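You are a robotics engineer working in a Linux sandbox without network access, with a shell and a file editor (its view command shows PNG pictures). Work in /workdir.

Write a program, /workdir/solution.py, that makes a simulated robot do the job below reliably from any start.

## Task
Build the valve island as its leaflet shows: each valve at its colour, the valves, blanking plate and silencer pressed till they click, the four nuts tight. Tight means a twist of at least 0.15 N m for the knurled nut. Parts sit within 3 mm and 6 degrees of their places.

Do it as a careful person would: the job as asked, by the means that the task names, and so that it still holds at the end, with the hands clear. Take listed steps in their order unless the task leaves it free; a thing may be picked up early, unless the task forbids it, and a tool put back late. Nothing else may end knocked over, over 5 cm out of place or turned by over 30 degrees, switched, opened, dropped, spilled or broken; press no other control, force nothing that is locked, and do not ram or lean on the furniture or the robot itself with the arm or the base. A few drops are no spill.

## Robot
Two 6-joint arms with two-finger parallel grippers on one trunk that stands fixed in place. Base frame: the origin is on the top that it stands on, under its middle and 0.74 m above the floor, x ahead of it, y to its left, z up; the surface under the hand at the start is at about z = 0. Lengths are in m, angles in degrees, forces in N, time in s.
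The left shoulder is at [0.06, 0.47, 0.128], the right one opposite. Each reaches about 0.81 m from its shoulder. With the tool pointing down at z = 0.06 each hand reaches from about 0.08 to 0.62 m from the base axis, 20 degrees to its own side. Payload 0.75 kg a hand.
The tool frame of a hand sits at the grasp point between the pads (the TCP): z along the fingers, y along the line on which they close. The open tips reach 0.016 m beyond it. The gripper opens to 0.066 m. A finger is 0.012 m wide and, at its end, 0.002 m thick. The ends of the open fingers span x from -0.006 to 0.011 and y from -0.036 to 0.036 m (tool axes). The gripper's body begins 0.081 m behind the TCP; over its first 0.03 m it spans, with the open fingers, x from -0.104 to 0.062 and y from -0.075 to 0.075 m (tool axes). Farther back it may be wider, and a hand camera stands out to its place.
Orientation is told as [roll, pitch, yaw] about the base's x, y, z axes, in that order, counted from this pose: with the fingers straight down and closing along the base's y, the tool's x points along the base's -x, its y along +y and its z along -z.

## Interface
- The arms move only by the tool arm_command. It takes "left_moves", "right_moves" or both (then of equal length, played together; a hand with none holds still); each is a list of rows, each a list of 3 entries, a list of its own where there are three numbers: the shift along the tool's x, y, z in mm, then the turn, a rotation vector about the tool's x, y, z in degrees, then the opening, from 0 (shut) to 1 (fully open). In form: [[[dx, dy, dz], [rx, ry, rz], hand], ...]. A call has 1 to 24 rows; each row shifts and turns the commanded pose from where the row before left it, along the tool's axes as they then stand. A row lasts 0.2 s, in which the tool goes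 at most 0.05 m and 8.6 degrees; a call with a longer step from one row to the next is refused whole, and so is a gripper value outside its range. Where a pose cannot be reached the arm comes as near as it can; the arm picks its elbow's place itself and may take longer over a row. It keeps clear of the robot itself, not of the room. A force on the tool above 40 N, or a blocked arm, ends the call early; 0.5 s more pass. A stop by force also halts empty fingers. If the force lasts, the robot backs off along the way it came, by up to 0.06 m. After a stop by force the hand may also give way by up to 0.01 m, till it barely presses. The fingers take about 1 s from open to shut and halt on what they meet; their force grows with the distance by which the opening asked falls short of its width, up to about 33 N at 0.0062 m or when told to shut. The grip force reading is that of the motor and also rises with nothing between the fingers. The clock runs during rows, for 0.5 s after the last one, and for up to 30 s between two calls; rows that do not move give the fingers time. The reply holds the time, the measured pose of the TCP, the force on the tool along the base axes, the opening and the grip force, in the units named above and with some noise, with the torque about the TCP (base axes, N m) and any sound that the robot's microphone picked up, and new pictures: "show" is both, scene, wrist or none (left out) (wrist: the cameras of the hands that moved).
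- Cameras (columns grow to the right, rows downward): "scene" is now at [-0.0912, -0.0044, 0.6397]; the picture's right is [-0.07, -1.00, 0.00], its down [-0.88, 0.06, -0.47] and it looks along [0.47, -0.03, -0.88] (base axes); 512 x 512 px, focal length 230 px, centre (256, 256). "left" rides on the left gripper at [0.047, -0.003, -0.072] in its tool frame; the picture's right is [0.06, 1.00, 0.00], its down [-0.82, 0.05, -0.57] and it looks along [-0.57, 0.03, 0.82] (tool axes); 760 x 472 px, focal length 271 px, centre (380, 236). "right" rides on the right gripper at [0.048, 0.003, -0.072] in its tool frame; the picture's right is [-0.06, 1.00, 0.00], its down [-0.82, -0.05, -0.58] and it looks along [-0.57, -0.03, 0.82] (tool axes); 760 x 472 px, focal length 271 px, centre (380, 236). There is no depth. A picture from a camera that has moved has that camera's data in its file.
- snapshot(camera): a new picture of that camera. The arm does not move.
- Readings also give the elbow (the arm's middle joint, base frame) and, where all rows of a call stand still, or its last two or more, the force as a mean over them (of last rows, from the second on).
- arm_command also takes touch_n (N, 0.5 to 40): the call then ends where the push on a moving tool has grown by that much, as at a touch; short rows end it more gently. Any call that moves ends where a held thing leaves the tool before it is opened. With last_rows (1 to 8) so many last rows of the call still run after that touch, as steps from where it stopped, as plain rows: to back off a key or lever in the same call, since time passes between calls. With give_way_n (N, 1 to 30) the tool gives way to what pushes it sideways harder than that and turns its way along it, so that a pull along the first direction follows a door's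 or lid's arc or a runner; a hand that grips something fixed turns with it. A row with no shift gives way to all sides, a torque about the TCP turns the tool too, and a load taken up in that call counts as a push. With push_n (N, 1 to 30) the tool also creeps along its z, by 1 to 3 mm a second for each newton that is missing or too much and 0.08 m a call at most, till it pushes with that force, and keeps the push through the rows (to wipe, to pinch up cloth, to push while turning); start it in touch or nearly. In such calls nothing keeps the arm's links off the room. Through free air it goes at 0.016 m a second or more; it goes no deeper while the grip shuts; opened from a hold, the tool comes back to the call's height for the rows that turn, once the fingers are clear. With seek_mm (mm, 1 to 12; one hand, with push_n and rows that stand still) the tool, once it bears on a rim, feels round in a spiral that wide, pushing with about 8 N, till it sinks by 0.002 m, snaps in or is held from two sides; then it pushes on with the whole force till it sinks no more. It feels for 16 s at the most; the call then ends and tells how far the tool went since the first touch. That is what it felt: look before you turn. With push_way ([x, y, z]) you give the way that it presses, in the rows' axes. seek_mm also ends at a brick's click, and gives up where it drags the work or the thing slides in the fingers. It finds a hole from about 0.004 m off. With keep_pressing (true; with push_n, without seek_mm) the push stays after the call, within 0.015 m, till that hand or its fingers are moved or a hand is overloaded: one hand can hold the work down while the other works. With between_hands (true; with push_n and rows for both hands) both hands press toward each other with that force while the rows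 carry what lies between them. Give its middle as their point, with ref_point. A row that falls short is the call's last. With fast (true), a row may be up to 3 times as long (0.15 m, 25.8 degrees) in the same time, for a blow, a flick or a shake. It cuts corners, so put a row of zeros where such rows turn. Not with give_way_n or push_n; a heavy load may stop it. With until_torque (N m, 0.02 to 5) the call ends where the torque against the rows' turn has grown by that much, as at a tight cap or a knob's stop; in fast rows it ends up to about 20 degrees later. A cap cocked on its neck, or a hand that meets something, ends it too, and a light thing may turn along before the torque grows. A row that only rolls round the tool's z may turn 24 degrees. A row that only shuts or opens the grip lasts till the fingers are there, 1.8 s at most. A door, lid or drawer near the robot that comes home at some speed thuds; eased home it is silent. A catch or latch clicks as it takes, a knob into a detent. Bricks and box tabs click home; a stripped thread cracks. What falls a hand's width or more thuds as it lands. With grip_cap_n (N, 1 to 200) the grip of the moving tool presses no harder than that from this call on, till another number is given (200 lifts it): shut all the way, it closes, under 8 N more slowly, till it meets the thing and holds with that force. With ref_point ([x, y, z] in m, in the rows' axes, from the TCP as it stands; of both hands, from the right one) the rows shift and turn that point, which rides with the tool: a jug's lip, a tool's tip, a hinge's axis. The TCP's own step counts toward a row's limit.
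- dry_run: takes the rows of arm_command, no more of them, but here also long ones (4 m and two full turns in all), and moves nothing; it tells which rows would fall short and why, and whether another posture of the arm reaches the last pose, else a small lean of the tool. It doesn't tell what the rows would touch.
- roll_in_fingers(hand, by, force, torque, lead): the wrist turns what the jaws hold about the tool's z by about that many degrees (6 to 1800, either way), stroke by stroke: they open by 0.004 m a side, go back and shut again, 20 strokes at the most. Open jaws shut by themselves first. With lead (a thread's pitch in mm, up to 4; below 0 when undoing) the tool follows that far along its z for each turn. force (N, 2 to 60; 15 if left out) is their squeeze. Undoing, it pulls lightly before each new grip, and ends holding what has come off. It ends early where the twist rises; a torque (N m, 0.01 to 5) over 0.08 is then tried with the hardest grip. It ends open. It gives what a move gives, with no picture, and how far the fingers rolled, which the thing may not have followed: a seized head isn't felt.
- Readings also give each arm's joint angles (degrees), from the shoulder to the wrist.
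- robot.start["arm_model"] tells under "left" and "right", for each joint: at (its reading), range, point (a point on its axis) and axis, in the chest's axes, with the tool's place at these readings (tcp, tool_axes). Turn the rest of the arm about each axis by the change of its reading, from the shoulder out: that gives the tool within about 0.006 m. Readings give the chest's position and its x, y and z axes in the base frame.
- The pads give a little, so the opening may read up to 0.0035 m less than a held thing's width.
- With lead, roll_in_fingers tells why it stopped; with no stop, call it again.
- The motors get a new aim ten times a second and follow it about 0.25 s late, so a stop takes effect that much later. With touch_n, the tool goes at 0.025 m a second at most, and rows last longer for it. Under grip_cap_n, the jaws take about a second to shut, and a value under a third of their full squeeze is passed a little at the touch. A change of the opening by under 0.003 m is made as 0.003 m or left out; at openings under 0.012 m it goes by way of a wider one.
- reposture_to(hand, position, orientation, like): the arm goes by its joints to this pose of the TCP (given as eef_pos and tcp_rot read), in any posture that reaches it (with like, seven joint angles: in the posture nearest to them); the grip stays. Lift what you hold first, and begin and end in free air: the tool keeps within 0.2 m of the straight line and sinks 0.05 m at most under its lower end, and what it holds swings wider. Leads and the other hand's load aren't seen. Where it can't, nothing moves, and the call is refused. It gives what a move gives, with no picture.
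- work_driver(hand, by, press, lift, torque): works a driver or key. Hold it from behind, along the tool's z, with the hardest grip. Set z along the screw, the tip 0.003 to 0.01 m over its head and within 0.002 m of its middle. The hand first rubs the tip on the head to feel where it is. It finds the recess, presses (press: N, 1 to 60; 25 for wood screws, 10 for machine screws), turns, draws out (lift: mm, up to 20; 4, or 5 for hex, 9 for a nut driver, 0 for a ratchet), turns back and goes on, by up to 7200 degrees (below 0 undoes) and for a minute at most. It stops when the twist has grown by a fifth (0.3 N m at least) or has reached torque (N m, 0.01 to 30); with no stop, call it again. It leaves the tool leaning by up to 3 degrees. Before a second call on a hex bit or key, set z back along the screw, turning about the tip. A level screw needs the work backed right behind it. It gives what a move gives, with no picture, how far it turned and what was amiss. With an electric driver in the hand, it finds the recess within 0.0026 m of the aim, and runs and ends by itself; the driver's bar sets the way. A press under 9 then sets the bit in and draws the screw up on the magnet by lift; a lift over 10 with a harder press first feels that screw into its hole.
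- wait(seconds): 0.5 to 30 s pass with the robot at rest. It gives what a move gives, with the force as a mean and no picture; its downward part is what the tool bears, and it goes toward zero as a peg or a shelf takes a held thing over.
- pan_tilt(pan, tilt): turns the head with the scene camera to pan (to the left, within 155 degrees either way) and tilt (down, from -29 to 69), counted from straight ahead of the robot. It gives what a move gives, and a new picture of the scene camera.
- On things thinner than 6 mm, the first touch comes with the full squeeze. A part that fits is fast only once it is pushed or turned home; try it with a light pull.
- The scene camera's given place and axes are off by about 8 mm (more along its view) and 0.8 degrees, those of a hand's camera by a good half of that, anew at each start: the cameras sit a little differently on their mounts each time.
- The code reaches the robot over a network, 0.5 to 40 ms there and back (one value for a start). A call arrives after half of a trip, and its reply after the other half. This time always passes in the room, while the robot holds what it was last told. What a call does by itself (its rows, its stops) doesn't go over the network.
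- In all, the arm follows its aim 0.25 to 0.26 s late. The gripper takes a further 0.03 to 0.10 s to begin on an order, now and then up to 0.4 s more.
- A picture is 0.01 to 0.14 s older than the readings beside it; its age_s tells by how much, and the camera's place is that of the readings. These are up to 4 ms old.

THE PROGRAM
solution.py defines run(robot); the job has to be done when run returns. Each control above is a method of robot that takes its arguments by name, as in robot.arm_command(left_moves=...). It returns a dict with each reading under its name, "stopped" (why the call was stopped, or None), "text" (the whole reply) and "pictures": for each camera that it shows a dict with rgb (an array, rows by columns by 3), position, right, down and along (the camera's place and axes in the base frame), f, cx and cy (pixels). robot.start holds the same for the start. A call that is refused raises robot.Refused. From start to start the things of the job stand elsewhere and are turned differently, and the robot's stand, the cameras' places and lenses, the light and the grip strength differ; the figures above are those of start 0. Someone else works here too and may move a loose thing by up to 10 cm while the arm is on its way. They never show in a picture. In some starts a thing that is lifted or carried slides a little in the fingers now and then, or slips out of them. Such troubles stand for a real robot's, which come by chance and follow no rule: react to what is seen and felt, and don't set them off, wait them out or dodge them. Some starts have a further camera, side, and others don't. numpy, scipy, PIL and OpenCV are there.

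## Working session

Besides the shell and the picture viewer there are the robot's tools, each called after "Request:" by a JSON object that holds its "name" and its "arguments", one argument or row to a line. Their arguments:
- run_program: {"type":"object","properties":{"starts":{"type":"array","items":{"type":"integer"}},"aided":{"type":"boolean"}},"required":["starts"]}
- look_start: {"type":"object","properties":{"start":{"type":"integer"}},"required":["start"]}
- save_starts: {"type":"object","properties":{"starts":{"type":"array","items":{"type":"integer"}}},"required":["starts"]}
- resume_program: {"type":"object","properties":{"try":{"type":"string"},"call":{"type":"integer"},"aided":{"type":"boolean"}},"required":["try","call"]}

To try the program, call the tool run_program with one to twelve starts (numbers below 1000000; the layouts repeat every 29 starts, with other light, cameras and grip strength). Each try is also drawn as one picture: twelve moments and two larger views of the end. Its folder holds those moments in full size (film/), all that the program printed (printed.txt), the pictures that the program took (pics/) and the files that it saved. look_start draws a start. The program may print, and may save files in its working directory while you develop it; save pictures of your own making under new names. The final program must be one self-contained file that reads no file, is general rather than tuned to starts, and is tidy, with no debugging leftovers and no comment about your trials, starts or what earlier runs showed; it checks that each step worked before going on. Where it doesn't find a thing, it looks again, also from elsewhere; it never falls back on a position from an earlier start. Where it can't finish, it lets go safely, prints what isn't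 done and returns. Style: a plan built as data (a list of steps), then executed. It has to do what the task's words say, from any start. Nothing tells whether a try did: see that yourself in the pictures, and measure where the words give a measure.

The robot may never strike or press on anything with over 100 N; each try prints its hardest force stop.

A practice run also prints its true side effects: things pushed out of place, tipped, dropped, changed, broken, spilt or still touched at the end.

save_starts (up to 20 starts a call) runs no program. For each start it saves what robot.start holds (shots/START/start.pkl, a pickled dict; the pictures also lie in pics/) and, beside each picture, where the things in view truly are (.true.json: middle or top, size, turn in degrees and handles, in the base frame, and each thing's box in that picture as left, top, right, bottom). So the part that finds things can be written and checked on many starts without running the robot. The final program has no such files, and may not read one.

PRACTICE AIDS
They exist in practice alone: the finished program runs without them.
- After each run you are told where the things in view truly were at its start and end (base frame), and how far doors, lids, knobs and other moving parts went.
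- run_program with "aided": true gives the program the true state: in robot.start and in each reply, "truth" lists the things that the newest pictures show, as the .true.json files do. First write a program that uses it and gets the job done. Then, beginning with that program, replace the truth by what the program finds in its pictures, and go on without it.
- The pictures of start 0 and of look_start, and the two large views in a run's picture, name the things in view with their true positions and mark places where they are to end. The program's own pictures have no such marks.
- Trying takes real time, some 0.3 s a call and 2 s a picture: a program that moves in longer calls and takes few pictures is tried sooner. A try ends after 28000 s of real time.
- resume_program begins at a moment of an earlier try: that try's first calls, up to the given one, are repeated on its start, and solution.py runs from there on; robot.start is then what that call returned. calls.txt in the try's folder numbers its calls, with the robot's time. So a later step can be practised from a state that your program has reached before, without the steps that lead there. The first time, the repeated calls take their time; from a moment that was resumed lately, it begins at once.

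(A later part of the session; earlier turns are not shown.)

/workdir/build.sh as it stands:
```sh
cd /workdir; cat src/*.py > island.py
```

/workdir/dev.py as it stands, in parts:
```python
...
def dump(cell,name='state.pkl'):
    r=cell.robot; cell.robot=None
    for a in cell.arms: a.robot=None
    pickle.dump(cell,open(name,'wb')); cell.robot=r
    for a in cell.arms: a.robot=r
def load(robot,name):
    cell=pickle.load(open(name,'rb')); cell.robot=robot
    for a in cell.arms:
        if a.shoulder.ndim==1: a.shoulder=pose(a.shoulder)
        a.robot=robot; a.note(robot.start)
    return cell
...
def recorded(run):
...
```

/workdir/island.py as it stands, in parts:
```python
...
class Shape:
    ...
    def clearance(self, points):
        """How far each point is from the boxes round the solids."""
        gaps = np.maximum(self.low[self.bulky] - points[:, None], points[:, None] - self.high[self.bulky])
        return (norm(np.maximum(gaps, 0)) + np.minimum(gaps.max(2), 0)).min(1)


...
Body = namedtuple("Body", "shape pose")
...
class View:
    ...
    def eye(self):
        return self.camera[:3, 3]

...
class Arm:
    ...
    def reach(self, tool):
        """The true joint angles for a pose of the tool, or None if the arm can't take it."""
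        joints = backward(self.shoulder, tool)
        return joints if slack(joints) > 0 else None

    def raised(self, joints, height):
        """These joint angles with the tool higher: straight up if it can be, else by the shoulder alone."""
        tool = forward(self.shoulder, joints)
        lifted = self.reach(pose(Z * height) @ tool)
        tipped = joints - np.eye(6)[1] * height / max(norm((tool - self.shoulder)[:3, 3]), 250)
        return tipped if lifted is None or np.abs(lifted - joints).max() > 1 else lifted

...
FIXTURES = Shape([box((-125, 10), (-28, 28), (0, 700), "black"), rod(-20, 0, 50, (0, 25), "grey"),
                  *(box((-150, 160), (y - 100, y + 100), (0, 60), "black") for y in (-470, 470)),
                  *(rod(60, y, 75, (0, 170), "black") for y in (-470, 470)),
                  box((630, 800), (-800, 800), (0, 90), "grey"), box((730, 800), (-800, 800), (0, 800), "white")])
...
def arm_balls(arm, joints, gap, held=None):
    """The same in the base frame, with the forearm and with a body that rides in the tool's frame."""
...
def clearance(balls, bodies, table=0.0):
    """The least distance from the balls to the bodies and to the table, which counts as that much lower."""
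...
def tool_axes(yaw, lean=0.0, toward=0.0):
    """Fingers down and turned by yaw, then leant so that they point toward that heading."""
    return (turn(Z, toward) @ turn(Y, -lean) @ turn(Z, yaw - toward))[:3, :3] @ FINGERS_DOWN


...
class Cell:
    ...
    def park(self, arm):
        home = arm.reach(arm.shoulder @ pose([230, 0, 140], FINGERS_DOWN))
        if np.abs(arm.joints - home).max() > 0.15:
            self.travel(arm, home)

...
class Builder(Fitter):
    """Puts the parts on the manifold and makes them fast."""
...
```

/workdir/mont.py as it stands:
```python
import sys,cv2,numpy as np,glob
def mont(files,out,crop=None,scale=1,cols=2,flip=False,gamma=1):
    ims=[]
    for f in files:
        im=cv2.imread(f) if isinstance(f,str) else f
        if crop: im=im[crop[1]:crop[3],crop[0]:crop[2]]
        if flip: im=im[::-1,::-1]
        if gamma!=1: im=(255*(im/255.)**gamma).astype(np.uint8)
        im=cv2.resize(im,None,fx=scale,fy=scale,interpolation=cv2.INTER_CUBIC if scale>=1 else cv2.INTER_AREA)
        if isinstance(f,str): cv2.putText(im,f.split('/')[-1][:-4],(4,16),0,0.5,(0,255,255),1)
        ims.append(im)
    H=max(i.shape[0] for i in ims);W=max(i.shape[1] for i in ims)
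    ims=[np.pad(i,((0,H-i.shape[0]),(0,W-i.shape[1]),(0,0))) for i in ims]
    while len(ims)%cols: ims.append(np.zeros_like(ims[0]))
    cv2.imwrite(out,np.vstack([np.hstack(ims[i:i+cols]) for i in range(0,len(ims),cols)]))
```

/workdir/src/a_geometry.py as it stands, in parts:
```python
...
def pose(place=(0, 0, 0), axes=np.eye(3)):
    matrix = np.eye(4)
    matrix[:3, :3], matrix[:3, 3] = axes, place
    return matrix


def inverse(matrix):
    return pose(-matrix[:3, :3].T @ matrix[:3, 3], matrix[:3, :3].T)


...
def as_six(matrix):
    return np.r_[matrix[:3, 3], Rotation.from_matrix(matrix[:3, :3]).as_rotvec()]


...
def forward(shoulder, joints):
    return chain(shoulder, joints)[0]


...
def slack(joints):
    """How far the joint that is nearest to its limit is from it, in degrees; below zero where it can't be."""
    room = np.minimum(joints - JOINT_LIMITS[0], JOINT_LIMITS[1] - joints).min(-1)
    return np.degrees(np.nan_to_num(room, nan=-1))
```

```bash
cd /workdir && sh show.sh 039_start5 "STEP red valve" 400 | cut -c1-200
```

```text
#21 STEP red valve
#22 identify [196 371 0] red valve [193 373 15] [1 8.8] 0.89
 identify [312 474 0] yellow valve [314 456 15] [0 0.1] 0.07
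move red valve [193 373 15] left 26.7 60 lean 15 [209 325 15]
#23 identify [286 364 0] silencer [242 324 9] [0 0.2] 0.21
 identify [340 392 0] green valve [300 403 36] [0 0.1] 0.08
#24 near 0.73 [0 0 -0.3 0 -0.2 0]
#25 gripped 0.84 233 [1.2 -0.3 0.5 0.3 -0.6 -0.1]
#26 held 0.86 314 [0.1 -0.1 0 -0.1 0 0.2]
move red valve [244 327 15] left 21.7 9 lean 60 None
#28 near 0.8 [0.1 -0.2 -0.5 0 -0.1 -0.1]
#29 gripped 0.83 34 [-0.4 2.8 3.8 2.3 0.1 -0.2]
#30 slid? 0.75 0.74 [-0.2 -0.1 -1 0 0.2 0.1] held 0.75 85 [-0.2 -0.1 -0.7 0 0.2 0.1] island 1.0 65 [0 -0.2 0.2 0.5 0.1 0] rel [3.2 2.5 16.1 -0.2 -0.2 0.1]
#31 slid? 0.76 0.78 [0 -0.2 -0.6 -0.1 0 -0.1] held 0.76 87 [0 -0.1 -0.3 0 0 0] island 0.97 66 [-0.1 0.1 -0.1 0.3 0 0] rel [0.4 0.1 0.4 0.3 0.1 0]
 lowered [-0.2 2.7 4.1 1.4 -0.4 -0.2]
 lowered [-0.2 3.2 3.9 1.6 -0.1 -0.5]
 ! 192.8 | heard: snap ([383.2, 42.4, 81.3], [-12.4, 15.0, 25.3], 7.8)
 pressed [-3.8 3.1 -8 2.6 0.7 -0.3]
#32 island 0.81 187 [-0.2 -1.6 0 -0.1 0.1 0.6]
 sits 0.87 55 [-0.4 0.4 -0.1 0.4 -0.3 1.1]
MARK red_valve 198.4
STEP green valve
#33 identify [160 235 0] green valve [160 235 15] [1 8.4] 0.57
 identify [212 256 0] green valve [172 269 15] [0 6.8] 0.19
move green valve [160 235 15] left 25.3 60 lean 60 None
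#35 near 0.66 [0.2 3.5 3.7 4.5 -0.1 0]
#36 gripped 0.65 71 [-0.3 2.5 0.8 1 0.3 -0.4]
#37 slid? 0.65 0.66 [-0.1 0 -0.3 0 0 0.1] held 0.65 119 [-0.1 0 -0.3 0 0 0.1] island 0.78 233 [0.4 -0.1 -0.1 -0.4 0 -0.1] rel [3 1 17.5 0.8 -0.5 0]
#38 slid? 0.35 0.59 [1.4 -0.6 -0.1 -0.3 -3.8 -0.3] held 0.59 108 [1.4 -0.6 -0.1 -0.3 -3.8 -0.3] island 0.7 187 [-0.3 0.3 -0.5 0.2 0 0.1] rel [1.4 0.1 0.8 -0.3 -3.5 -0.1]
#39 slid? 0.49 0.57 [1.6 -0.3 0.9 -0.1 -3 -0.1] held 0.49 89 [0.3 -0.2 0.2 -0.1 -0.9 -0.2] island 0.76 177 [0.2 -0.5 -0.4 -0.4 0.2 -0.1] rel [0 -0.5 0.1 0.8 -0.7 0.2]
 lowered [0.1 -0.2 14.1 0.9 -0.7 0.3]
#40 slid? 0.54 0.57 [0.8 0 0.2 0 -1.5 0.2] held 0.54 98 [0.3 0 0.2 0.1 -0.6 0] island 0.74 191 [0 0.5 0 0.1 -0.1 0] rel [0.9 -0.7 9.8 0.4 -1.2 0.3]
#41 slid? 0.54 0.54 [0.8 -0.1 0.3 -0.1 -1.3 0.1] held 0.54 99 [0.1 0 0.1 0 -0.3 0.1] island 0.72 169 [-0.1 -0.2 -0.5 -0.3 0.1 -0.1] rel [-0.2 -0.1 0.6 0.6 -0.4 0.7]
 lowered [0.1 -0.3 14.6 0.6 -0.4 0.7]
 felt [-0.4 1.9 5.7 2.5 0.1 1.6]
#42 slid? 0.5 0.53 [0.6 -0.1 0.1 -0.1 -1.1 0.2] held 0.5 91 [0.1 -0.1 0.2 0 -0.2 -0.2] island 0.73 173 [0.2 0.3 0.1 0 0 0.2] rel [-0.5 1.2 0.3 1.7 -0.1 1.3]
#43 slid? 0.47 0.47 [0 -0.2 5.2 -0.4 -0.5 -0.3] held 0.47 85 [0.2 -0.1 0.1 0 -0.3 -0.1] island 0.71 183 [0.1 -0.1 -0.2 0.2 0 0] rel [0.2 -0.1 0.3 -0.2 -0.5 -0.2]
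 lowered [0.1 2.7 5.8 0.8 -0.8 -0.2]
 lowered [0.2 2.7 5.9 0.8 -0.8 -0.2]
 felt [-0.5 2 5.6 1.2 -0.6 0.5]
#44 slid? 0.48 0.52 [1.7 0 0.2 0 -2.4 0] held 0.48 87 [0.3 -0.1 0.1 -0.1 -0.2 0.1] island 0.75 178 [-0.5 -1.2 -0.3 -0.9 0.2 0.1] rel [0.5 1.7 2.3 2.2 -1.2 0.5]
#45 slid? 0.53 0.55 [-0.1 -0.2 3.2 -0.4 -0.1 -0.1] held 0.53 96 [0 0 0.1 0 0.1 -0.1] island 0.77 197 [0.2 0.7 -0.2 0.3 0 0.1] rel [0 0.2 0.6 -1 0.5 0]
 lowered [0.4 -0.2 14.7 -1.1 0.4 0.1]
 felt [0.1 1.6 5.8 1.5 -0.1 1.1]
TROUBLE green valve the part doesn't go onto its seat
#47 identify [418 -76 0] green valve [418 -76 36] [1 8.1] 0.75
move green valve [418 -76 36] right 4.2 30 lean 15 None
#48 identify [482 -64 0] blue valve [484 -68 36] [0 0] 0.01
#49 near 0.72 [-0.2 -0.4 0.1 -0.4 0.1 0]
#50 gripped 0.74 153 [0.5 -0.5 0.2 -0.1 -0.3 0.3]
#51 held 0.8 232 [0 -0.2 -0.1 -0.2 0 0.1] island 0.71 158 [0.1 0.8 0 0.9 0 -0.2] rel [-0.1 0.7 13.3 -0.8 -0.5 0.2]
#52 slid? 0.78 0.77 [0 0 0.1 -0.1 0 0] held 0.78 226 [0 0 0.1 -0.1 0 0] island 0.7 145 [-0.2 -0.1 -0.3 0.2 0 0.1] rel [0.8 -0.2 0.5 0.8 -0.1 -0.1]
#53 slid? 0.75 0.75 [0 0 0 -0.1 0 0] held 0.75 218 [0 0 0 -0.1 0 0] island 0.72 149 [0.2 -0.1 0.1 0 0 0] rel [0.1 0.2 -0.6 0.3 -0.1 -0.1]
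 lowered [0 -1.6 1.7 0 0.7 0.8]
 ! 419.8 | heard: snap ([339.3, 22.8, 67.0], [-6.2, -16.6, 30.3], 29.6)
 pressed [-0.6 -1.4 -0.3 -0.8 1.9 0.4]
#54 island 0.73 240 [0.2 -0.2 0 0.7 -0.1 0.1]
 sits 0.72 125 [0.2 -0.4 -0.2 -1 0.1 0.1]
MARK green_valve 425.2
STEP yellow valve
#55 identify [323 412 0] yellow valve [325 415 15] [1 8.7] 0.67
move yellow valve [325 415 15] left 25.1 60 lean 60 None
#57 identify [323 412 0] yellow valve [325 416 15] [1 8.5] 0.71
 identify [368 434 0] red valve [352 412 36] [0 0.2] 0.2
 identify [350 590 0] red valve [388 633 15] [0 0] 0.01
 identify [440 580 0] yellow valve [404 625 15] [0 5.8] 0.02
move yellow valve [325 416 15] left 25.1 60 lean 60 None
#59 near 0.6 [0.2 0.2 3.9 0.1 0 -0.5]
#60 gripped 0.7 68 [0.5 3.4 2.9 3 -0.2 0]
#61 slid? 0.7 0.58 [-4.8 -0.2 1 -0.2 7.2 -0.2] held 0.7 131 [0 -0.2 -0.3 -0.1 0 0.1] island 0.75 231 [-0.2 -0.3 -0.1 0.3 -0.1 0] rel [3.2 0.9 18.8 -0.4 -0.3 0.1]
#62 slid? 0.64 0.69 [0 -0.1 -0.1 0.1 -0.6 0.2] held 0.64 119 [-0.1 -0.1 0 0.1 -0.3 0.1] island 0.76 204 [0.1 -0.1 0 0.1 0.2 0] rel [-0.4 -0.2 1.1 0.9 -0.6 0.3]
 lowered [-0.3 -0.1 15.9 0.7 -0.5 0.2]
#63 slid? 0.66 0.67 [0.2 0.1 0 0.1 -0.4 0.1] held 0.66 122 [0.2 0 0 0 -0.4 0.1] island 0.74 201 [-0.5 -0.5 -0.1 -0.3 0.2 0] rel [0.5 -0.8 11.1 0.9 -1.1 0.2]
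#64 slid? 0.61 0.62 [0.3 -0.1 0.2 0 -0.7 0.1] held 0.61 114 [0 -0.1 0.3 0.1 -0.2 0] island 0.77 206 [0.2 0.5 0 -0.1 0.2 -0.1] rel [-0.2 -0.1 1.1 0.4 0.1 0.1]
 lowered [0.2 0.3 18.7 0.7 -0.1 0]
 felt [2.3 -2.4 12.9 2.5 0.2 2.4]
#65 slid? 0.55 0.52 [-6.1 -0.4 1.7 -0.4 8.6 -0.4] held 0.55 102 [-0.3 -0.3 0.5 -0.2 -0.2 -0.1] island 0.77 209 [-0.2 -0.6 0.1 -0.2 0.3 0] rel [2.5 -2 11.8 2.8 -0.3 2.3]
#66 slid? 0.58 0.56 [0.9 0 5.5 -0.3 -2.9 0] held 0.58 108 [-0.4 -0.1 0.2 -0.1 0.5 0.1] island 0.81 215 [0.3 0.2 -0.3 -0.3 0.3 0.1] rel [-0.9 -0.2 0.4 0.2 0.4 0]
#67 slid? 0.56 0.55 [-6 0 1.2 -0.1 9.2 -0.4] held 0.56 104 [-0.1 -0.1 -0.1 -0.1 0.2 -0.1] island 0.81 211 [-0.3 -0.1 -0.1 -0.3 0.3 0] rel [0.8 -0.1 0.3 0 0.1 -0.3]
 lowered [1.5 2.2 17.1 1.4 -0.3 0.2]
 felt [2.5 -1.1 14.1 3 -0.1 1.1]
#68 slid? 0.55 0.59 [3.8 0.3 0.7 0.2 -5.4 -0.2] held 0.55 102 [0.1 0.2 0.4 0 0.1 0] island 0.78 208 [0.1 0 -0.1 -0.5 0.4 0] rel [3 -1.4 11.9 3 -0.2 1]
#69 slid? 0.54 0.47 [-4.6 0 1.1 0.1 6.8 -0.2] held 0.54 101 [-0.2 -0.1 0.1 -0.1 0.1 0] island 0.82 211 [0 0 0.1 -0.3 0.3 0] rel [0 0.4 0.1 -0.1 0.1 0.1]
 lowered [0.7 2.3 15.7 1.3 -0.4 0.3]
 felt [2.3 0.4 13.2 2.8 -0.1 0.9]
TROUBLE yellow valve the part doesn't go onto its seat
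#71 identify [394 -102 0] yellow valve [394 -102 36] [1 8.2] 0.72
move yellow valve [394 -102 36] right 3.9 30 lean 15 None
#72 identify [395 -101 0] yellow valve [395 -101 36] [1 7.8] 0.51
#73 near 0.48 [0.1 -0.6 -0.5 0 -0.1 -0.2]
#74 gripped 0.52 63 [-0.2 0.1 -0.7 0.2 0 0.3]
#75 slid? 0.78 0.78 [-0.1 0 -0.5 0.1 0.2 0.2] held 0.78 113 [-0.1 0.1 -0.5 0.1 0.2 0.2] island 0.74 170 [0.1 0.5 -0.4 0.6 0.1 -0.2] rel [2.4 -1.1 15.2 -0.3 -0.3 0.8]
#76 slid? 0.76 0.78 [0 0 0 0.1 0 0] held 0.76 110 [0 0 0 0.1 0 0] island 0.69 143 [-0.3 0.2 -0.2 0.5 0 -0.1] rel [0.2 0 0.1 0.1 0 0.4]
 lowered [-0.5 -1.6 -0.9 -0.1 1 0.3]
 ! 671.8 | heard: snap ([301.8, -7.1, 63.1], [-4.2, -6.8, 31.9], 29.6)
 pressed [-1 -1.1 -2.8 -0.3 2.1 0.7]
#77 island 0.7 261 [0.3 -0.2 -0.2 -0.4 0 0.1]
 sits 0.97 34 [0 0.3 0 -0.5 0 0.3]
MARK yellow_valve 677.8
STEP blue valve
#78 identify [289 211 0] blue valve [289 211 15] [1 8.7] 0.75
 identify [352 234 0] green valve [307 250 36] [0 0.2] 0.22
 identify [396 252 0] yellow valve [351 243 15] [0 0] 0.02
 identify [392 286 0] red valve [347 250 15] [0 0] 0.02
move blue valve [289 211 15] left 20.0 9 lean 44 [320 175 0]
#79 identify [178 334 0] green valve [203 289 36] [0 0] 0.0
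#80 near 0.73 [0.1 0.3 -0.5 -0.1 -0.6 -0.1]
#81 gripped 0.71 216 [0.7 0.5 -3 0.1 -0.4 -0.2]
#82 held 0.85 344 [-0.1 0 0 0 0.1 0.1]
move blue valve [319 173 36] left 3.9 30 lean 15 None
#83 identify [317 178 0] blue valve [317 178 35] [1 7.8] 0.57
 identify [342 204 0] blue valve [322 164 36] [0 5.2] 0.08
#84 near 0.79 [0.1 -0.1 -0.6 0.1 0.1 0.1]
#85 gripped 0.57 79 [-0.4 -0.1 -0.4 -0.1 0 0.3]
#86 held 0.86 123 [0 0 -0.1 0 0 0] island 0.62 180 [-0.3 0.1 0.2 0.1 0 -0.1] rel [-0.7 -2.3 16.3 -0.3 0.2 0.3]
#87 held 0.87 125 [0 0 0 0 0 0] island 0.7 158 [-0.3 0 -0.4 0.3 0 0] rel [0.4 -0.3 1 -0.5 -0.1 0.1]
 lowered [0.9 0.3 6.3 -0.4 -0.2 0.3]
 lowered [0.8 0.1 6.2 -0.3 -0.3 0.4]
#88 held 0.87 125 [0 -0.2 0 -0.4 0.1 0] island 0.69 151 [0.2 0.2 0.1 0.4 0 0] rel [0.4 -1.5 -1.3 -1.6 0 0.5]
#89 held 0.87 124 [0 0 0 0 0 0] island 0.73 159 [0 0 0.5 0.2 0.2 0.1] rel [-0.2 -0.7 -0.7 -0.1 -0.3 0]
 lowered [1 4.3 7.1 1.7 -0.7 -0.1]
 lowered [1.9 7.1 6.7 2.5 -1 -0.1]
 felt [6.6 20.5 6.3 4.1 -1.6 0.8]
#90 slid? 0.4 0.73 [0 -2.2 1.2 -6.2 0 -0.2] held 0.73 104 [0 -2.2 1.2 -6.2 0 -0.2] island 0.74 112 [0 0.2 0.2 0.4 0 -0.1] rel [6.8 17.1 -0.2 -2.9 -1.3 0.6]
#91 slid? 0.7 0.7 [-0.1 0 0.1 0 0.1 0.1] held 0.7 100 [-0.1 0 0.1 0 0.1 0.1] island 0.71 145 [-0.1 -0.4 0.3 0.1 0.3 0.1] rel [-0.5 -0.2 0.2 0.1 -0.2 0.2]
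 lowered [1.3 4.3 7.6 1.9 -0.8 0.1]
 lowered [2.7 7.4 7.3 2.8 -1.2 -0.2]
 felt [5.3 20 6.6 4.9 -1.9 -0.5]
#92 slid? 0.38 0.6 [0.2 -4.7 3.1 -12.7 -0.3 0] held 0.6 86 [0.2 -4.7 3.1 -12.7 -0.3 0] island 0.81 97 [0 0.3 0.2 0.3 0 -0.1] rel [5.1 12.7 1.4 -8.8 -1.7 -0.6]
#93 slid? 0.58 0.6 [0.1 0.1 0.1 0.1 -0.1 0.4] held 0.58 83 [0 0 0 0.1 0 0.1] island 0.67 110 [-0.1 -0.5 -0.3 0.1 0.1 0.1] rel [-0.2 0 0.3 0.1 -0.1 0.1]
 lowered [0.1 2.1 12.2 0.6 -0.1 0]
 lowered [1.3 5.7 12.5 1.9 -0.4 0]
 felt [4.9 20.1 8.3 3.7 -1.3 -1.8]
TROUBLE blue valve the part doesn't go onto its seat
#95 identify [172 55 0] blue valve [172 55 36] [1 8.2] 0.7
move blue valve [172 55 36] left 3.9 30 lean 15 None
#96 identify [226 58 0] silencer [195 14 9] [0 0.1] 0.06
#97 near 0.72 [0.1 0 0 0.2 0 1.4]
#98 gripped 0.68 94 [-0.4 0.1 -0.1 0.6 0 -0.1]
#99 held 0.84 152 [-0.1 0 -0.3 0.1 0.1 0] island 0.63 182 [0.4 0.4 0 0.3 0 -0.1] rel [-0.8 0.2 14.9 -0.2 0.1 0.2]
#100 held 0.84 152 [0 0 0.1 0 0 0] island 0.64 150 [0.1 -0.1 0.1 0.1 0.1 0] rel [-0.4 -0.4 -0.5 0.1 -0.1 0.2]
 lowered [0 0.9 0.8 0.3 0 0.1]
 ! 956.2 | heard: snap ([269.8, -43.1, 62.0], [-7.8, 16.9, 28.1], 29.6)
 pressed [-0.1 5.3 -4.6 2.3 -0.3 -0.2]
#101 island 0.63 257 [-0.2 -0.1 0.1 0.1 0 0]
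 sits 0.75 27 [-0.2 1.1 0.1 0.2 0 0.4]
MARK blue_valve 962.1
STEP silencer
#102 identify [278 -433 0] silencer [277 -427 9] [1 7.5] 0.62
move silencer [277 -427 9] right 13.2 18 lean 30 None
#104 near 0.64 [-0.5 0.1 0.3 0 0 0]
#105 gripped 0.61 57 [0.1 0 -0.1 0 -0.2 0]
#106 slid? 0.77 0.72 [0.1 1.5 1.1 -3.3 0.1 0] held 0.77 75 [0.2 -0.3 0.1 -0.7 -0.1 0] island 0.73 179 [-0.1 0 1 0.4 0.1 0.3] rel [1.3 0.9 15.8 -0.8 -0.3 0.3]
#107 slid? 0.74 0.79 [-0.1 1.6 1 -3 0.1 0] held 0.74 72 [0 -0.2 0 -0.3 0 0] island 0.72 185 [-0.1 0.4 0.6 0.5 0.1 -0.2] rel [-0.1 0 0.1 -0.1 0 0.3]
 lowered [-0.3 -1.9 1.7 -0.9 -0.5 -0.1]
 ! 1002.8 | heard: snap | stopped in row 7 (right hand): the force on the tool passed its limit at 40 N ([210.8, -121.7, 77.3], [-0.4, 0.6, -2.5], 15.6)
 pressed [-0.3 -2.1 0.3 -2 0.1 0.3]
#108 island 0.61 254 [0 -0.6 1.1 -0.2 0.2 0.6]
 sits 0.6 61 [-0.1 -0.3 0.6 -0.1 0.1 0]
MARK silencer 1008.9
STEP blanking plate
#109 identify [420 -199 0] blanking plate [419 -198 10] [1 8.4] 0.78
move blanking plate [419 -198 10] right 12.0 60 lean 0 None
#111 near 0.69 [-0.6 -0.3 -0.5 -0.1 0.3 0]
#112 gripped 0.69 122 [-0.2 -0.5 -0.4 0.1 0 -0.3]
#113 slid? 0.8 0.8 [0 0 0.1 -0.1 0.3 -0.1] held 0.8 168 [0 0 0.1 -0.1 0.2 0] island 0.63 228 [-1 0.4 -1.1 0.4 0.1 -0.9] rel [3.2 1.6 19.5 -0.5 -0.2 0.9]
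#114 slid? 0.76 0.72 [0.3 0.2 1.1 0 0.4 0.1] held 0.76 161 [0 0 -0.1 0 -0.1 0] island 0.59 211 [-0.1 -0.4 -0.9 -0.5 0.1 0.1] rel [0.5 -0.2 0 1 -0.3 0]
 lowered [0.1 -0.7 1 0.8 -0.3 0.1]
 pressed [-0.1 -0.7 0.8 0.5 0.7 0.1]
#115 island 0.65 325 [0.8 -0.1 -0.8 -0.2 0.1 0]
 sits 0.75 51 [-1.2 -0.3 0.1 0.2 -0.3 0.7]
#116 island 0.72 279 [0.3 0.2 0 -0.2 0 0.3]
 ! 1070.0 | heard: snap ([237.7, -75.3, 70.1], [-5.0, -13.5, 34.1], 16.8)
MARK blanking_plate 1073.3
STEP red coil
#117 identify [92 -239 0] coil [90 -239 14] [1 7.6] 0.77
 identify [242 -234 0] red valve [264 -236 30] [0 0] 0.18
move coil [90 -239 14] right 2.8 28 lean 0 [124 -30 0]
#118 identify [182 -256 0] blanking plate [184 -258 30] [0 -0.1] 0.05
#119 near 0.73 [-0.1 0 0 -0.1 0 -0.1]
#120 gripped 0.72 104 [0.2 -0.3 -0.4 0.2 -0.2 -0.1]
#121 slid? 0.74 0.75 [-0.1 -0.2 -0.5 -0.3 0 -0.2] held 0.74 151 [0 -0.1 -0.5 -0.2 0 -0.1]
move coil [119 -25 14] left 0.0 28 lean 0 None
#122 identify [262 56 0] silencer [267 100 9] [0 0] 0.0
 identify [64 -2 0] blanking plate [56 6 30] [0 5.2] 0.21
#123 near 0.81 [0.5 0 -0.3 0 0.1 0.2]
#124 gripped 0.59 85 [-0.4 0.2 -0.3 0 0.1 -0.2]
#125 held 0.88 123 [-0.1 0.2 -0.2 -0.1 0 0] island 0.69 298 [0 -0.1 0.3 0.1 0.4 -0.1] rel [-1.8 0.1 15.2 -0.5 -0.5 0]
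#126 held 0.88 123 [0 0 0 0.1 0 0] island 0.64 274 [0 0.5 0.2 0.2 0.4 0] rel [0.5 -0.7 0.2 -0.2 0.2 0.1]
#127 held 0.86 120 [0 0 0 0 0 0] island 0.66 287 [0.1 -0.2 -0.2 0 0.4 0] rel [0 -0.3 -0.8 -0.2 -0.1 0]
 lowered [0.3 0.8 -1 0.6 -0.1 0.2]
#128 island 0.67 297 [-0.1 -0.3 0 0.1 0.4 0]
 sits 0.88 103 [0.5 -0.1 -0.3 -0.6 -0.1 -0.3]
MARK red_coil 1180.6
STEP green coil
#129 identify [219 -269 0] coil [217 -269 14] [1 7.8] 0.76
 identify [277 -326 0] coil [274 -323 14] [1 8.2] 0.75
#130 identify [318 -245 0] coil [316 -243 14] [1 7.8] 0.75
 identify [381 -305 0] holder [380 -305 9] [1 8.8] 0.66
move coil [217 -269 14] right 3.4 28 lean 15 None
#131 identify [254 -274 0] silencer [210 -318 9] [0 0] 0.0
#132 near 0.77 [-0.1 -0.7 -0.4 0.1 0.1 -0.3]
#133 gripped 0.57 89 [0.3 0 0.3 -0.5 0.7 -1.7]
#134 slid? 0.71 0.7 [0 -0.3 -0.1 -0.4 -0.1 -0.1] held 0.71 174 [0 -0.2 0 -0.4 -0.1 -0.1] island 0.66 402 [1.1 0.2 0 0.1 0 0.1] rel [-0.6 1.9 17.5 -0.2 -0.3 -0.3]
#135 slid? 0.66 0.67 [0 -0.1 -0.1 0 -0.1 0] held 0.66 162 [0 -0.1 0 -0.1 -0.1 0] island 0.65 352 [0.2 -0.5 -0.1 -0.2 -0.1 0] rel [0.1 -0.3 0.1 0.3 -0.4 -0.2]
 lowered [-1.2 -0.8 0.2 0.3 1 1]
#136 island 0.64 391 [-0.1 0.1 -0.3 -0.1 -0.1 0]
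 sits 0.79 65 [-0.6 -0.2 0.4 0.2 0.1 1.7]
MARK green_coil 1233.1
STEP yellow coil
move coil [316 -243 14] right 0.7 28 lean 0 None
#137 identify [346 -230 0] red valve [315 -255 36] [0 0.1] 0.13
#138 near 0.67 [-0.5 -0.7 -0.5 0 0.2 0.4]
#139 gripped 0.56 82 [0.5 -0.1 -0.3 0.1 0.2 -1]
#140 slid? 0.7 0.7 [0.1 -0.2 0.1 -0.7 -0.2 0] held 0.7 139 [0.1 -0.2 0.1 -0.5 -0.1 0] island 0.58 266 [-0.2 0.8 0.2 0.5 0.1 -0.3] rel [2 -3 18.2 -0.9 -0.5 0.3]
#141 slid? 0.71 0.69 [0 -0.2 -0.2 -0.3 0 0] held 0.71 142 [0 -0.2 -0.2 -0.1 0 0] island 0.56 213 [-0.2 -0.2 0 0.4 -0.1 0] rel [0.8 0.3 0.3 0.1 0.1 0.1]
#142 slid? 0.7 0.71 [0 0 0 0.1 -0.1 0.1] held 0.7 140 [0 0 0 0 -0.1 0] island 0.56 214 [0 0 0.1 0.3 -0.1 0] rel [-0.1 -0.6 -0.2 0.1 -0.3 0]
 lowered [0.1 -1.4 -0.9 0.1 -0.1 0.3]
#143 island 0.55 273 [0.3 0.2 -0.2 0.5 0 0]
 sits 0.43 20 [-0.1 0.3 -0.1 0 0 -1.5]
MARK yellow_coil 1266.3
STEP blue coil
move coil [275 -323 14] right 0.7 28 lean 1 None
#145 near 0.78 [0.1 -0.5 -0.5 0.1 -0.1 0]
#146 gripped 0.76 110 [0.5 -0.3 -0.3 0.1 -0.1 -0.3]
#147 slid? 0.78 0.77 [-0.1 -0.2 -0.2 -0.1 0.1 0] held 0.78 144 [0 -0.2 -0.2 0 0.1 0] island 0.62 272 [-0.3 0 -0.5 0.7 -0.1 0] rel [0.6 0.6 16.9 -0.8 0.1 0]
#148 slid? 0.75 0.74 [0 0.1 -0.1 0.2 0 0] held 0.75 138 [0 0.1 -0.1 0.2 0 0] island 0.54 223 [0 -0.1 -0.2 0.7 -0.1 0] rel [0.3 0.5 -1 0.2 0.1 0.3]
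 lowered [0.5 -0.7 -0.4 0.3 0 0.5]
#149 island 0.58 293 [0.2 0.2 -0.1 0.6 0 0]
 sits 0.39 17 [0.2 0.2 0 -0.1 0 -0.5]
MARK blue_coil 1301.1
STEP red nut
#150 identify [556 338 0] nut [560 343 7] [1 7] 0.97
 identify [592 466 0] silencer [551 422 9] [0 0.1] 0.09
 identify [534 204 0] coil [525 194 14] [0 7.4] 0.08
#151 identify [423 455 0] nut [427 462 7] [1 7] 0.98
#152 identify [467 260 0] nut [469 262 7] [1 7] 0.95
 identify [419 180 0] nut [421 182 7] [1 7.3] 0.95
 identify [614 370 0] yellow valve [641 334 36] [0 0.2] 0.17
 identify [570 386 0] red valve [604 341 36] [0 0.1] 0.07
move nut [469 262 7] left 0.0 23 lean 0 None
#153 identify [582 228 0] silencer [581 208 9] [0 5.6] 0.24
#154 near 0.94 [0 -0.2 -0.5 0.2 0.1 2.5]
#155 gripped 0.71 71 [-0.7 0.1 0.4 -0.1 0 0]
#156 held 0.94 95 [0.1 -0.3 -0.3 -0.1 0 0] island 0.6 190 [-0.5 -1.6 -0.2 -0.1 -0.1 0.2] rel [1.4 0.3 17.3 -0.2 0 0.3]
#157 held 0.93 94 [0 0.1 0.1 0 0 0] island 0.64 174 [-0.1 0.2 -0.3 -0.3 -0.1 0.2] rel [-0.1 -0.4 -0.6 0.1 -0.1 0.1]
 lowered [-0.1 -0.6 7.5 0.2 -0.1 0.1]
 strokes 0.86/0.01 1.72/-0.04 2.58/0.0 3.44/-0.01 4.3/-0.01 5.16/-0.04 5.5/0.02 5.53/0.08 5.57/0.05 5.61/0.04 5.65/0.11 5.69/0.06 5.73/0.04 5.77/0.09 5.81/0.04 5.85/0.08 5.89/0.04 5.92/0.09 5.96/0.05 
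#158 island 0.54 125 [-0.8 -0.1 -1 -0.7 0 -0.2]
 sits 0.87 34 [0.3 -0.9 -0.1 0.1 0.1 0]
MARK red_nut 1483.1
STEP green nut
move nut [427 462 7] left 0.0 23 lean 0 None
#159 identify [520 496 0] silencer [476 456 9] [0 0.1] 0.06
#160 near 0.94 [-0.1 -0.5 -0.2 0.2 0 0]
#161 gripped 0.84 85 [0.9 0.3 0.3 0 -0.1 0]
#162 held 0.93 99 [0 -0.3 -0.4 -0.1 0 0] island 0.62 284 [0.8 1 0.3 0.3 0.1 -0.1] rel [1.8 -1.4 17.3 -0.5 -0.2 -0.2]
#163 held 0.93 99 [0 0 -0.1 0 0 0] island 0.65 247 [-0.5 0 0.2 0.2 0.2 -0.1] rel [0.3 -0.2 0 0 0 -0.1]
 lowered [-0.1 -0.6 6.1 0.7 -0.4 -0.1]
 strokes 0.86/0.01 1.72/0.01 2.58/0.01 3.44/-0.01 4.3/0.04 5.16/0.02 5.5/-0.0 5.54/0.02 5.57/0.06 5.61/0.05 5.65/0.06 5.69/0.08 5.73/0.06 5.77/0.09 5.81/0.05 5.85/0.06 5.89/0.05 5.92/0.03 5.96/0.1 6.0
#164 island 0.69 341 [0.3 0.2 -0.1 0.4 0.2 0.1]
 sits 0.97 35 [-0.2 0.4 0.1 -0.1 0 0]
MARK green_nut 1620.7
STEP yellow nut
move nut [560 343 7] left 0.0 23 lean 0 None
#166 near 0.94 [0 0.1 -0.4 0.2 0 4.5]
#167 gripped 0.74 73 [1.6 -0.4 0.6 -0.1 0.1 0]
#168 held 0.93 95 [0.1 -0.2 -0.2 -0.2 -0.1 0] island 0.61 343 [0.3 0.1 0.1 0.4 0 -0.1] rel [2.8 0.4 19.6 -0.1 -0.4 -0.3]
#169 held 0.93 95 [0 0.1 0.1 0.2 0 0] island 0.59 285 [-0.3 -0.4 -0.2 0.4 0 0] rel [0.3 0.2 -0.3 0.1 0 0.1]
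 lowered [0 0.3 7 0.1 0.1 0]
 strokes 0.86/-0.08 1.72/0.01 2.58/-0.03 3.44/-0.05 4.3/0.04 5.16/-0.05 5.5/0.05 5.54/0.07 5.57/0.08 5.61/0.04 5.65/0.05 5.69/0.08 5.73/0.03 5.77/0.08 5.81/0.07 5.85/0.06 5.89/0.05 5.93/0.07 5.96/0.11
#170 island 0.65 448 [0.3 0 0.3 0.3 0.1 0.1]
 sits 0.97 38 [-0.3 0 -0.1 0 0 0]
MARK yellow_nut 1753.5
STEP blue nut
move nut [421 182 7] left 2.3 23 lean 0 [220 75 0]
#172 near 0.96 [-0.1 -0.1 -0.3 0.2 0.1 -2.6]
#173 gripped 0.77 75 [0.3 0 0.3 -0.1 0 0]
#174 held 1.0 99 [0 -0.2 0 -0.4 0 0]
move nut [221 75 7] right 0.0 23 lean 0 None
#175 identify [326 112 0] green valve [324 69 36] [0 0.2] 0.22
#176 near 0.88 [0.1 -0.4 -0.1 0 0 0]
#177 gripped 0.83 75 [-0.2 0 0.2 0 0 0]
#178 held 0.89 84 [0 0 0 0 0 0] island 0.57 275 [0 0.4 0 0.4 0.1 -0.1] rel [0.2 1.7 16.2 -0.4 -0.3 -0.3]
#179 held 0.97 91 [0 0.2 -0.2 0.6 0 0] island 0.54 250 [0.1 0.1 -0.1 0.5 0 0] rel [0.4 -0.3 0.1 0.5 -0.1 0.1]
 lowered [0.1 0.2 7.6 0.4 0.3 0]
 strokes 0.62/-0.05 1.48/-0.01 2.34/0.03 3.2/0.01 4.06/-0.01 4.92/0.01 5.5/-0.0 5.54/0.04 5.57/0.06 5.61/0.08 5.65/0.03 5.69/0.05 5.73/0.1 5.77/0.07 5.81/0.01 5.85/0.09 5.88/0.06 5.92/0.03 5.96/0.03 6
#180 island 0.64 358 [0.3 0.5 0.5 0.3 0.4 -0.1]
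 sits 0.98 39 [-0.8 0.1 0.2 -0.1 -0.1 0]
MARK blue_nut 1915.4
```

```bash
cd /workdir && sh show.sh 039_start6 "STEP silencer" 45 | cut -c1-260; echo ......; sh show.sh 039_start7 "STEP blue coil" 30 | cut -c1-260; grep -h refused runs/039*/out.txt | cut -c1-200 | sort | uniq -c
```

```text
#89 STEP silencer
#90 identify [226 -331 0] silencer [227 -333 9] [1 7.5] 0.69
move silencer [227 -333 9] right 12.5 18 lean 45 None
#91 identify [153 -297 0] coil [155 -301 14] [1 8] 0.79
 identify [242 -436 0] silencer [204 -448 9] [0 0] 0.0
#92 near 0.69 [-0.1 0 0.1 0 0 0]
refused it found no way there; nothing moved
refused it found no way there; nothing moved
refused it found no way there; nothing moved
refused it found no way there; nothing moved
TROUBLE silencer the fingers don't hold the silencer as they should
#94 identify [226 -333 0] silencer [227 -332 9] [1 7.4] 0.61
 identify [153 -297 0] coil [154 -299 14] [1 7.9] 0.79
move silencer [227 -332 9] right 12.5 18 lean 45 None
#95 identify [242 -432 0] silencer [205 -448 9] [0 0] 0.0
#96 near 0.69 [0.1 0 -0.1 0 0.1 0]
refused it found no way there; nothing moved
refused it found no way there; nothing moved
refused it found no way there; nothing moved
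refused it found no way there; nothing moved
TROUBLE silencer the fingers don't hold the silencer as they should
#98 identify [226 -331 0] silencer [229 -355 9] [1 6.5] 0.52
 identify [153 -297 0] coil [155 -299 14] [1 7] 0.88
move silencer [229 -355 9] right 13.2 18 lean 30 None
#100 near 0.5 [0.2 -0.1 1.3 0 -0.1 0]
#101 gripped 0.27 25 [-0.3 0.5 -0.4 -0.1 0.1 0]
TROUBLE silencer the silencer can't be made out in the fingers
#103 identify [224 -331 0] silencer [227 -333 9] [0 6.9] 0.47
 identify [153 -297 0] coil [154 -299 14] [1 7] 0.51
 identify [230 -346 0] silencer [226 -333 9] [1 7.1] 0.55
move silencer [226 -333 9] right 13.2 18 lean 30 None
#104 identify [296 -476 0] silencer [252 -504 9] [0 0] 0.0
#105 near 0.71 [0.1 0 -0.5 0 0.2 0]
refused it found no way there; nothing moved
refused it found no way there; nothing moved
refused it found no way there; nothing moved
refused it found no way there; nothing moved
TROUBLE silencer the fingers don't hold the silencer as they should
#107 identify [245 -331 0] silencer [248 -353 9] [1 6.7] 0.48
move silencer [248 -353 9] right 13.2 18 lean 30 None
#109 near 0.5 [-0.1 -0.1 1.2 0 -0.1 0]
#110 gripped 0.22 21 [1 0.9 -0.6 -0.2 -2.1 0]
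TROUBLE silencer the silencer can't be made out in the fingers
#112 identify [240 -332 0] silencer [243 -331 9] [1 7] 0.5
 identify [153 -297 0] coil [155 -299 14] [1 7.5] 0.87
......
#263 STEP blue coil
move coil [215 -458 14] right 0.7 28 lean 0 None
#265 near 0.74 [-0.3 0.1 0.1 -0.1 -0.1 0.4]
refused it found no way there; nothing moved
refused it found no way there; nothing moved
refused it found no way there; nothing moved
refused it found no way there; nothing moved
TROUBLE blue coil the fingers don't hold the coil as they should
#267 identify [216 -459 0] coil [215 -458 14] [1 7.8] 0.75
move coil [215 -458 14] right 0.7 28 lean 0 None
#269 near 0.72 [0.2 -0.7 0.2 -0.1 -0.1 0]
refused it found no way there; nothing moved
refused it found no way there; nothing moved
refused it found no way there; nothing moved
refused it found no way there; nothing moved
TROUBLE blue coil the fingers don't hold the coil as they should
#271 identify [214 -457 0] coil [215 -459 14] [1 7.9] 0.8
move coil [215 -459 14] right 0.7 28 lean 0 None
#273 near 0.74 [0 0.1 0 -0.1 -0.1 -0.1]
refused it found no way there; nothing moved
refused it found no way there; nothing moved
refused it found no way there; nothing moved
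refused it found no way there; nothing moved
TROUBLE blue coil the fingers don't hold the coil as they should
#275 identify [215 -458 0] coil [215 -458 14] [1 7.7] 0.65
move coil [215 -458 14] right 0.7 28 lean 0 None
#277 near 0.73 [0.1 -0.3 0 -0.1 -0.1 -0.3]
refused it found no way there; nothing moved
refused it found no way there; nothing moved
refused it found no way there; nothing moved
     40 refused it found no way there; nothing moved
```

```bash
cd /workdir && python -c "
import json,glob
f=sorted(glob.glob('shots/6/**/*scene*.true.json',recursive=True))[0]; d=json.load(open(f))
d=d if isinstance(d,list) else d.get('things',d)
for t in d: print({k:v for k,v in t.items() if k!='box'})
" | cut -c1-330; cat mkset.py | head -40
```

```text
{'name': 'valve manifold', 'centre': [0.374, 0.029, 0.025], 'size': [0.319, 0.09, 0.05], 'yaw': -96.0, 'tilt': 0, 'foot_top_z': [0.0, 0.05]}
{'name': 'solenoid coil', 'centre': [0.211, -0.034, 0.014], 'size': [0.028, 0.04, 0.028], 'yaw': -95.0, 'tilt': 0, 'foot_top_z': [0.0, 0.028]}
{'name': 'solenoid coil', 'centre': [0.131, -0.158, 0.014], 'size': [0.028, 0.04, 0.028], 'yaw': -66.0, 'tilt': 0, 'foot_top_z': [0.0, 0.028]}
{'name': 'solenoid coil', 'centre': [0.158, -0.3, 0.014], 'size': [0.028, 0.04, 0.028], 'yaw': 180.0, 'tilt': 0, 'foot_top_z': [0.0, 0.028]}
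{'name': 'solenoid coil', 'centre': [0.464, -0.312, 0.014], 'size': [0.028, 0.04, 0.028], 'yaw': -156.0, 'tilt': 0, 'foot_top_z': [0.0, 0.028]}
{'name': 'red valve', 'centre': [0.289, 0.348, 0.036], 'size': [0.03, 0.06, 0.072], 'yaw': -90.0, 'tilt': 0, 'foot_top_z': [0.0, 0.072]}
{'name': 'knurled nut', 'centre': [0.514, 0.213, 0.007], 'size': [0.023, 0.023, 0.014], 'yaw': -92.0, 'tilt': 0, 'foot_top_z': [0.0, 0.014]}
{'name': 'green valve', 'centre': [0.197, 0.083, 0.015], 'size': [0.03, 0.06, 0.072], 'yaw': -78.0, 'tilt': 90, 'foot_top_z': [0.0, 0.03]}
{'name': 'knurled nut', 'centre': [0.233, 0.291, 0.007], 'size': [0.023, 0.023, 0.014], 'yaw': -4.0, 'tilt': 0, 'foot_top_z': [0.0, 0.014]}
{'name': 'yellow valve', 'centre': [0.242, 0.438, 0.015], 'size': [0.03, 0.06, 0.072], 'yaw': 2.0, 'tilt': 90, 'foot_top_z': [0.0, 0.03]}
{'name': 'knurled nut', 'centre': [0.452, 0.413, 0.007], 'size': [0.023, 0.023, 0.014], 'yaw': -75.0, 'tilt': 0, 'foot_top_z': [0.0, 0.014]}
{'name': 'blue valve', 'centre': [0.137, 0.294, 0.015], 'size': [0.03, 0.06, 0.072], 'yaw': -65.0, 'tilt': 90, 'foot_top_z': [0.0, 0.03]}
{'name': 'knurled nut', 'centre': [0.421, 0.517, 0.007], 'size': [0.023, 0.023, 0.014], 'yaw': 134.0, 'tilt': 0, 'foot_top_z': [0.0, 0.014]}
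{'name': 'silencer', 'centre': [0.23, -0.334, 0.009], 'size': [0.018, 0.018, 0.054], 'yaw': -84.0, 'tilt': 91, 'foot_top_z': [0.0, 0.018]}
{'name': 'blanking plate', 'centre': [0.209, -0.199, 0.01], 'size': [0.03, 0.06, 0.02], 'yaw': -132.0, 'tilt': 0, 'foot_top_z': [0.0, 0.02]}
{'name': 'silencer holder', 'centre': [0.38, -0.305, 0.009], 'size': [0.05, 0.044, 0.018], 'yaw': -90.0, 'tilt': 0, 'foot_top_z': [0.0, 0.018]}
from dev import *
NAMES={'solenoid coil':'coil','knurled nut':'nut','silencer holder':'holder'}
def truths(start):
    out={}
    for f in glob.glob(f'shots/{start%29}/pics/*.true.json'):
        for t in json.load(open(f))['things']:
            k=NAMES.get(t['name'],t['name'])
            if k in UPS: out[k,tuple(t['centre'])]=(k,np.array(t['centre'])*1000,t['yaw'],t['tilt'])
    return list(out.values())
if __name__=='__main__':
    S=[]
    for run in ('028_start31','028_start34','028_start42','029_start23','029_start36'):
        rows=recorded('runs/'+run); T=truths(int(run.split('start')[1]))
        for i,r in enumerate(rows):
            if r['side']=='scene' or not r['loose']: continue
            c,v=replay(r)
            for t in c.loose:
                d=norm(t.middle-v.eye)
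                if d<260 and visibility(v,t.body,c.bodies(but=t))>.85:
                    near=min(T,key=lambda x:norm((x[1]-t.middle)[:2]))
                    S.append((run,i,c.loose.index(t),t.kind,round(d),near if norm((near[1]-t.middle)[:2])<25 else None))
    pickle.dump(S,open('set.pkl','wb')); print(len(S))
    from collections import Counter
    print(Counter((s[3],s[5] and s[5][0]) for s in S))
```

```bash
cd /workdir && grep -n -i "refus" runs/039_start7/calls.txt | head -3; L=$(grep -n -i "refus" runs/039_start7/calls.txt | head -1 | cut -d: -f1); sed -n "$((L-6)),$((L+4))p" runs/039_start7/calls.txt | cut -c1-330; grep -n -B3 -A8 -m1 "^refused" runs/039_start7/out.txt | cut -c1-200; grep -n -B3 -A8 -m1 "^refused" runs/039_start6/out.txt | cut -c1-200; ls runs/039_start7 | head -30; python - <<'E'
import sys; sys.path.insert(0,'/workdir')
from dev import *
for run,i in (('039_start7',265),('039_start6',92),('039_start6',100),('039_start6',101),('039_start6',105)):
    r=recorded('runs/'+run)[i]; print(run,i,np.degrees(r['read']).round(1),r['tool'][:3,3].round(1),r['tool'][:3,0].round(2),r['tool'][:3,2].round(2))
E
```

```text
711-#view 264 right
712-#view 265 right
713-   near 0.74 [-0.31  0.13  0.1  -0.11 -0.08  0.39]
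714:refused it found no way there; nothing moved
715-      miss [-0.91  0.92 42.7 ]
716-refused it found no way there; nothing moved
717-      miss [-0.99  0.93 42.6 ]
718-refused it found no way there; nothing moved
719-      miss [-0.85 -0.14 42.51]
720-refused it found no way there; nothing moved
721-      miss [-1.07 -0.2  41.49]
722-TROUBLE blue coil the fingers don't hold the coil as they should
367-   identify [ 242. -436.    0.] silencer [ 204. -448.    9.] [0. 0.] 0.0
368-#view 92 right
369-   near 0.69 [-0.1  -0.    0.08 -0.02  0.    0.  ]
370:refused it found no way there; nothing moved
371-      miss [  4.65 -31.2   30.68]
372-refused it found no way there; nothing moved
373-      miss [  4.45 -31.1   30.57]
374-refused it found no way there; nothing moved
375-      miss [  3.37 -30.87  29.94]
376-refused it found no way there; nothing moved
377-      miss [  3.27 -30.76  29.94]
378-TROUBLE silencer the fingers don't hold the silencer as they should
blanking_plate.pkl
blue_coil.pkl
blue_valve.pkl
calls.txt
film
film.png
green_coil.pkl
green_nut.pkl
green_valve.pkl
out.txt
pics
printed.txt
ready.pkl
red_coil.pkl
red_nut.pkl
red_valve.pkl
silencer.pkl
solution.py
views.pkl
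yellow_coil.pkl
yellow_nut.pkl
yellow_valve.pkl
039_start7 265 [ -0.6 -32.6 148.2   4.2  67.7  56.7] [ 218.7 -461.9   85.1] [-0.62  0.79  0.01] [-0.01 -0.   -1.  ]
039_start6 92 [-13.6  -7.3 151.6  42.2  63.7  39.4] [ 233.5 -382.5   48. ] [-0.07  0.71  0.7 ] [-0.07  0.7  -0.71]
039_start6 100 [ 59.1   3.2 131.4 -22.9  69.2 -26.3] [ 226.3 -325.8   39.3] [ 0.09 -0.86  0.5 ] [ 0.05 -0.5  -0.87]
039_start6 101 [ 57.5   5.2 134.6 -24.4  63.8 -25.5] [ 227.8 -337.7   18.1] [ 0.09 -0.86  0.5 ] [ 0.05 -0.49 -0.87]
039_start6 105 [  5.8 -14.9 152.9  35.7  50.   61.6] [ 229.1 -358.9   37.4] [-0.1   0.86  0.5 ] [-0.05  0.49 -0.87]sed: invalid option -- '6'
Usage: sed [OPTION]... {script-only-if-no-other-script} [input-file]...

  -n, --quiet, --silent
                 suppress automatic printing of pattern space
      --debug
                 annotate program execution
  -e script, --expression=script
                 add the script to the commands to be executed
  -f script-file, --file=script-file
                 add the contents of script-file to the commands to be executed
  --follow-symlinks
                 follow symlinks when processing in place
  -i[SUFFIX], --in-place[=SUFFIX]
                 edit files in place (makes backup if SUFFIX supplied)
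  -l N, --line-length=N
                 specify the desired line-wrap length for the 'l' command
  --posix
                 disable all GNU extensions.
  -E, -r, --regexp-extended
                 use extended regular expressions in the script
                 (for portability use POSIX -E).
  -s, --separate
                 consider files as separate rather than as a single,
                 continuous long stream.
      --sandbox
                 operate in sandbox mode (disable e/r/w commands).
  -u, --unbuffered
                 load minimal amounts of data from the input files and flush
                 the output buffers more often
  -z, --null-data
                 separate lines by NUL characters
      --help     display this help and exit
      --version  output version information and exit

If no -e, --expression, -f, or --file option is given, then the first
non-option argument is taken as the sed script to interpret.  All
remaining arguments are names of input files; if no input files are
specified, then the standard input is read.

GNU sed home page: <https://www.gnu.org/software/sed/>.
General help using GNU software: <https://www.gnu.org/gethelp/>.
```

```bash
cd /workdir && sh build.sh && cat > solution.py <<'E'
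import sys; sys.path.insert(0,'/workdir')
from dev import *
def run(robot):
    c=Builder(robot); arm=c.arms[1]
    for a in c.arms: c.park(a)
    rng=np.random.default_rng(0); rows=[]; n=0
    here=forward(arm.shoulder,arm.aim)
    while len(rows)<900:
        a=rng.uniform(-60,150); r=rng.uniform(110,270)
        p=np.array([60+r*math.cos(math.radians(a)),-470+r*math.sin(math.radians(a)),rng.uniform(15,110)])
        tool=pose(p,tool_axes(rng.uniform(0,360),rng.uniform(0,50),rng.uniform(0,360)))
        q=arm.reach(tool)
        if q is None or slack(q)<3: continue
        cl=clearance(arm_balls(arm,q,50),[Body(FIXTURES,np.eye(4))],table=500)
        if cl<-5: continue
        over=arm.raised(q,120)
        rs=[]; last=here
        for t in (forward(arm.shoulder,over),tool):
            s=as_six(inverse(last)@t); rs.append([s[:3].tolist(),np.degrees(s[3:]).tolist(),1]); last=t
        try: t=robot.dry_run(right_moves=rs)['text']
        except robot.Refused as e: t='REFUSED '+str(e)
        rows.append((q,tool,cl,t))
        if len(rows)<8: print(round(cl),t[:400].replace('\n',' | '))
    pickle.dump(rows,open('dry.pkl','wb'))
E
```

```text
(no output)
```

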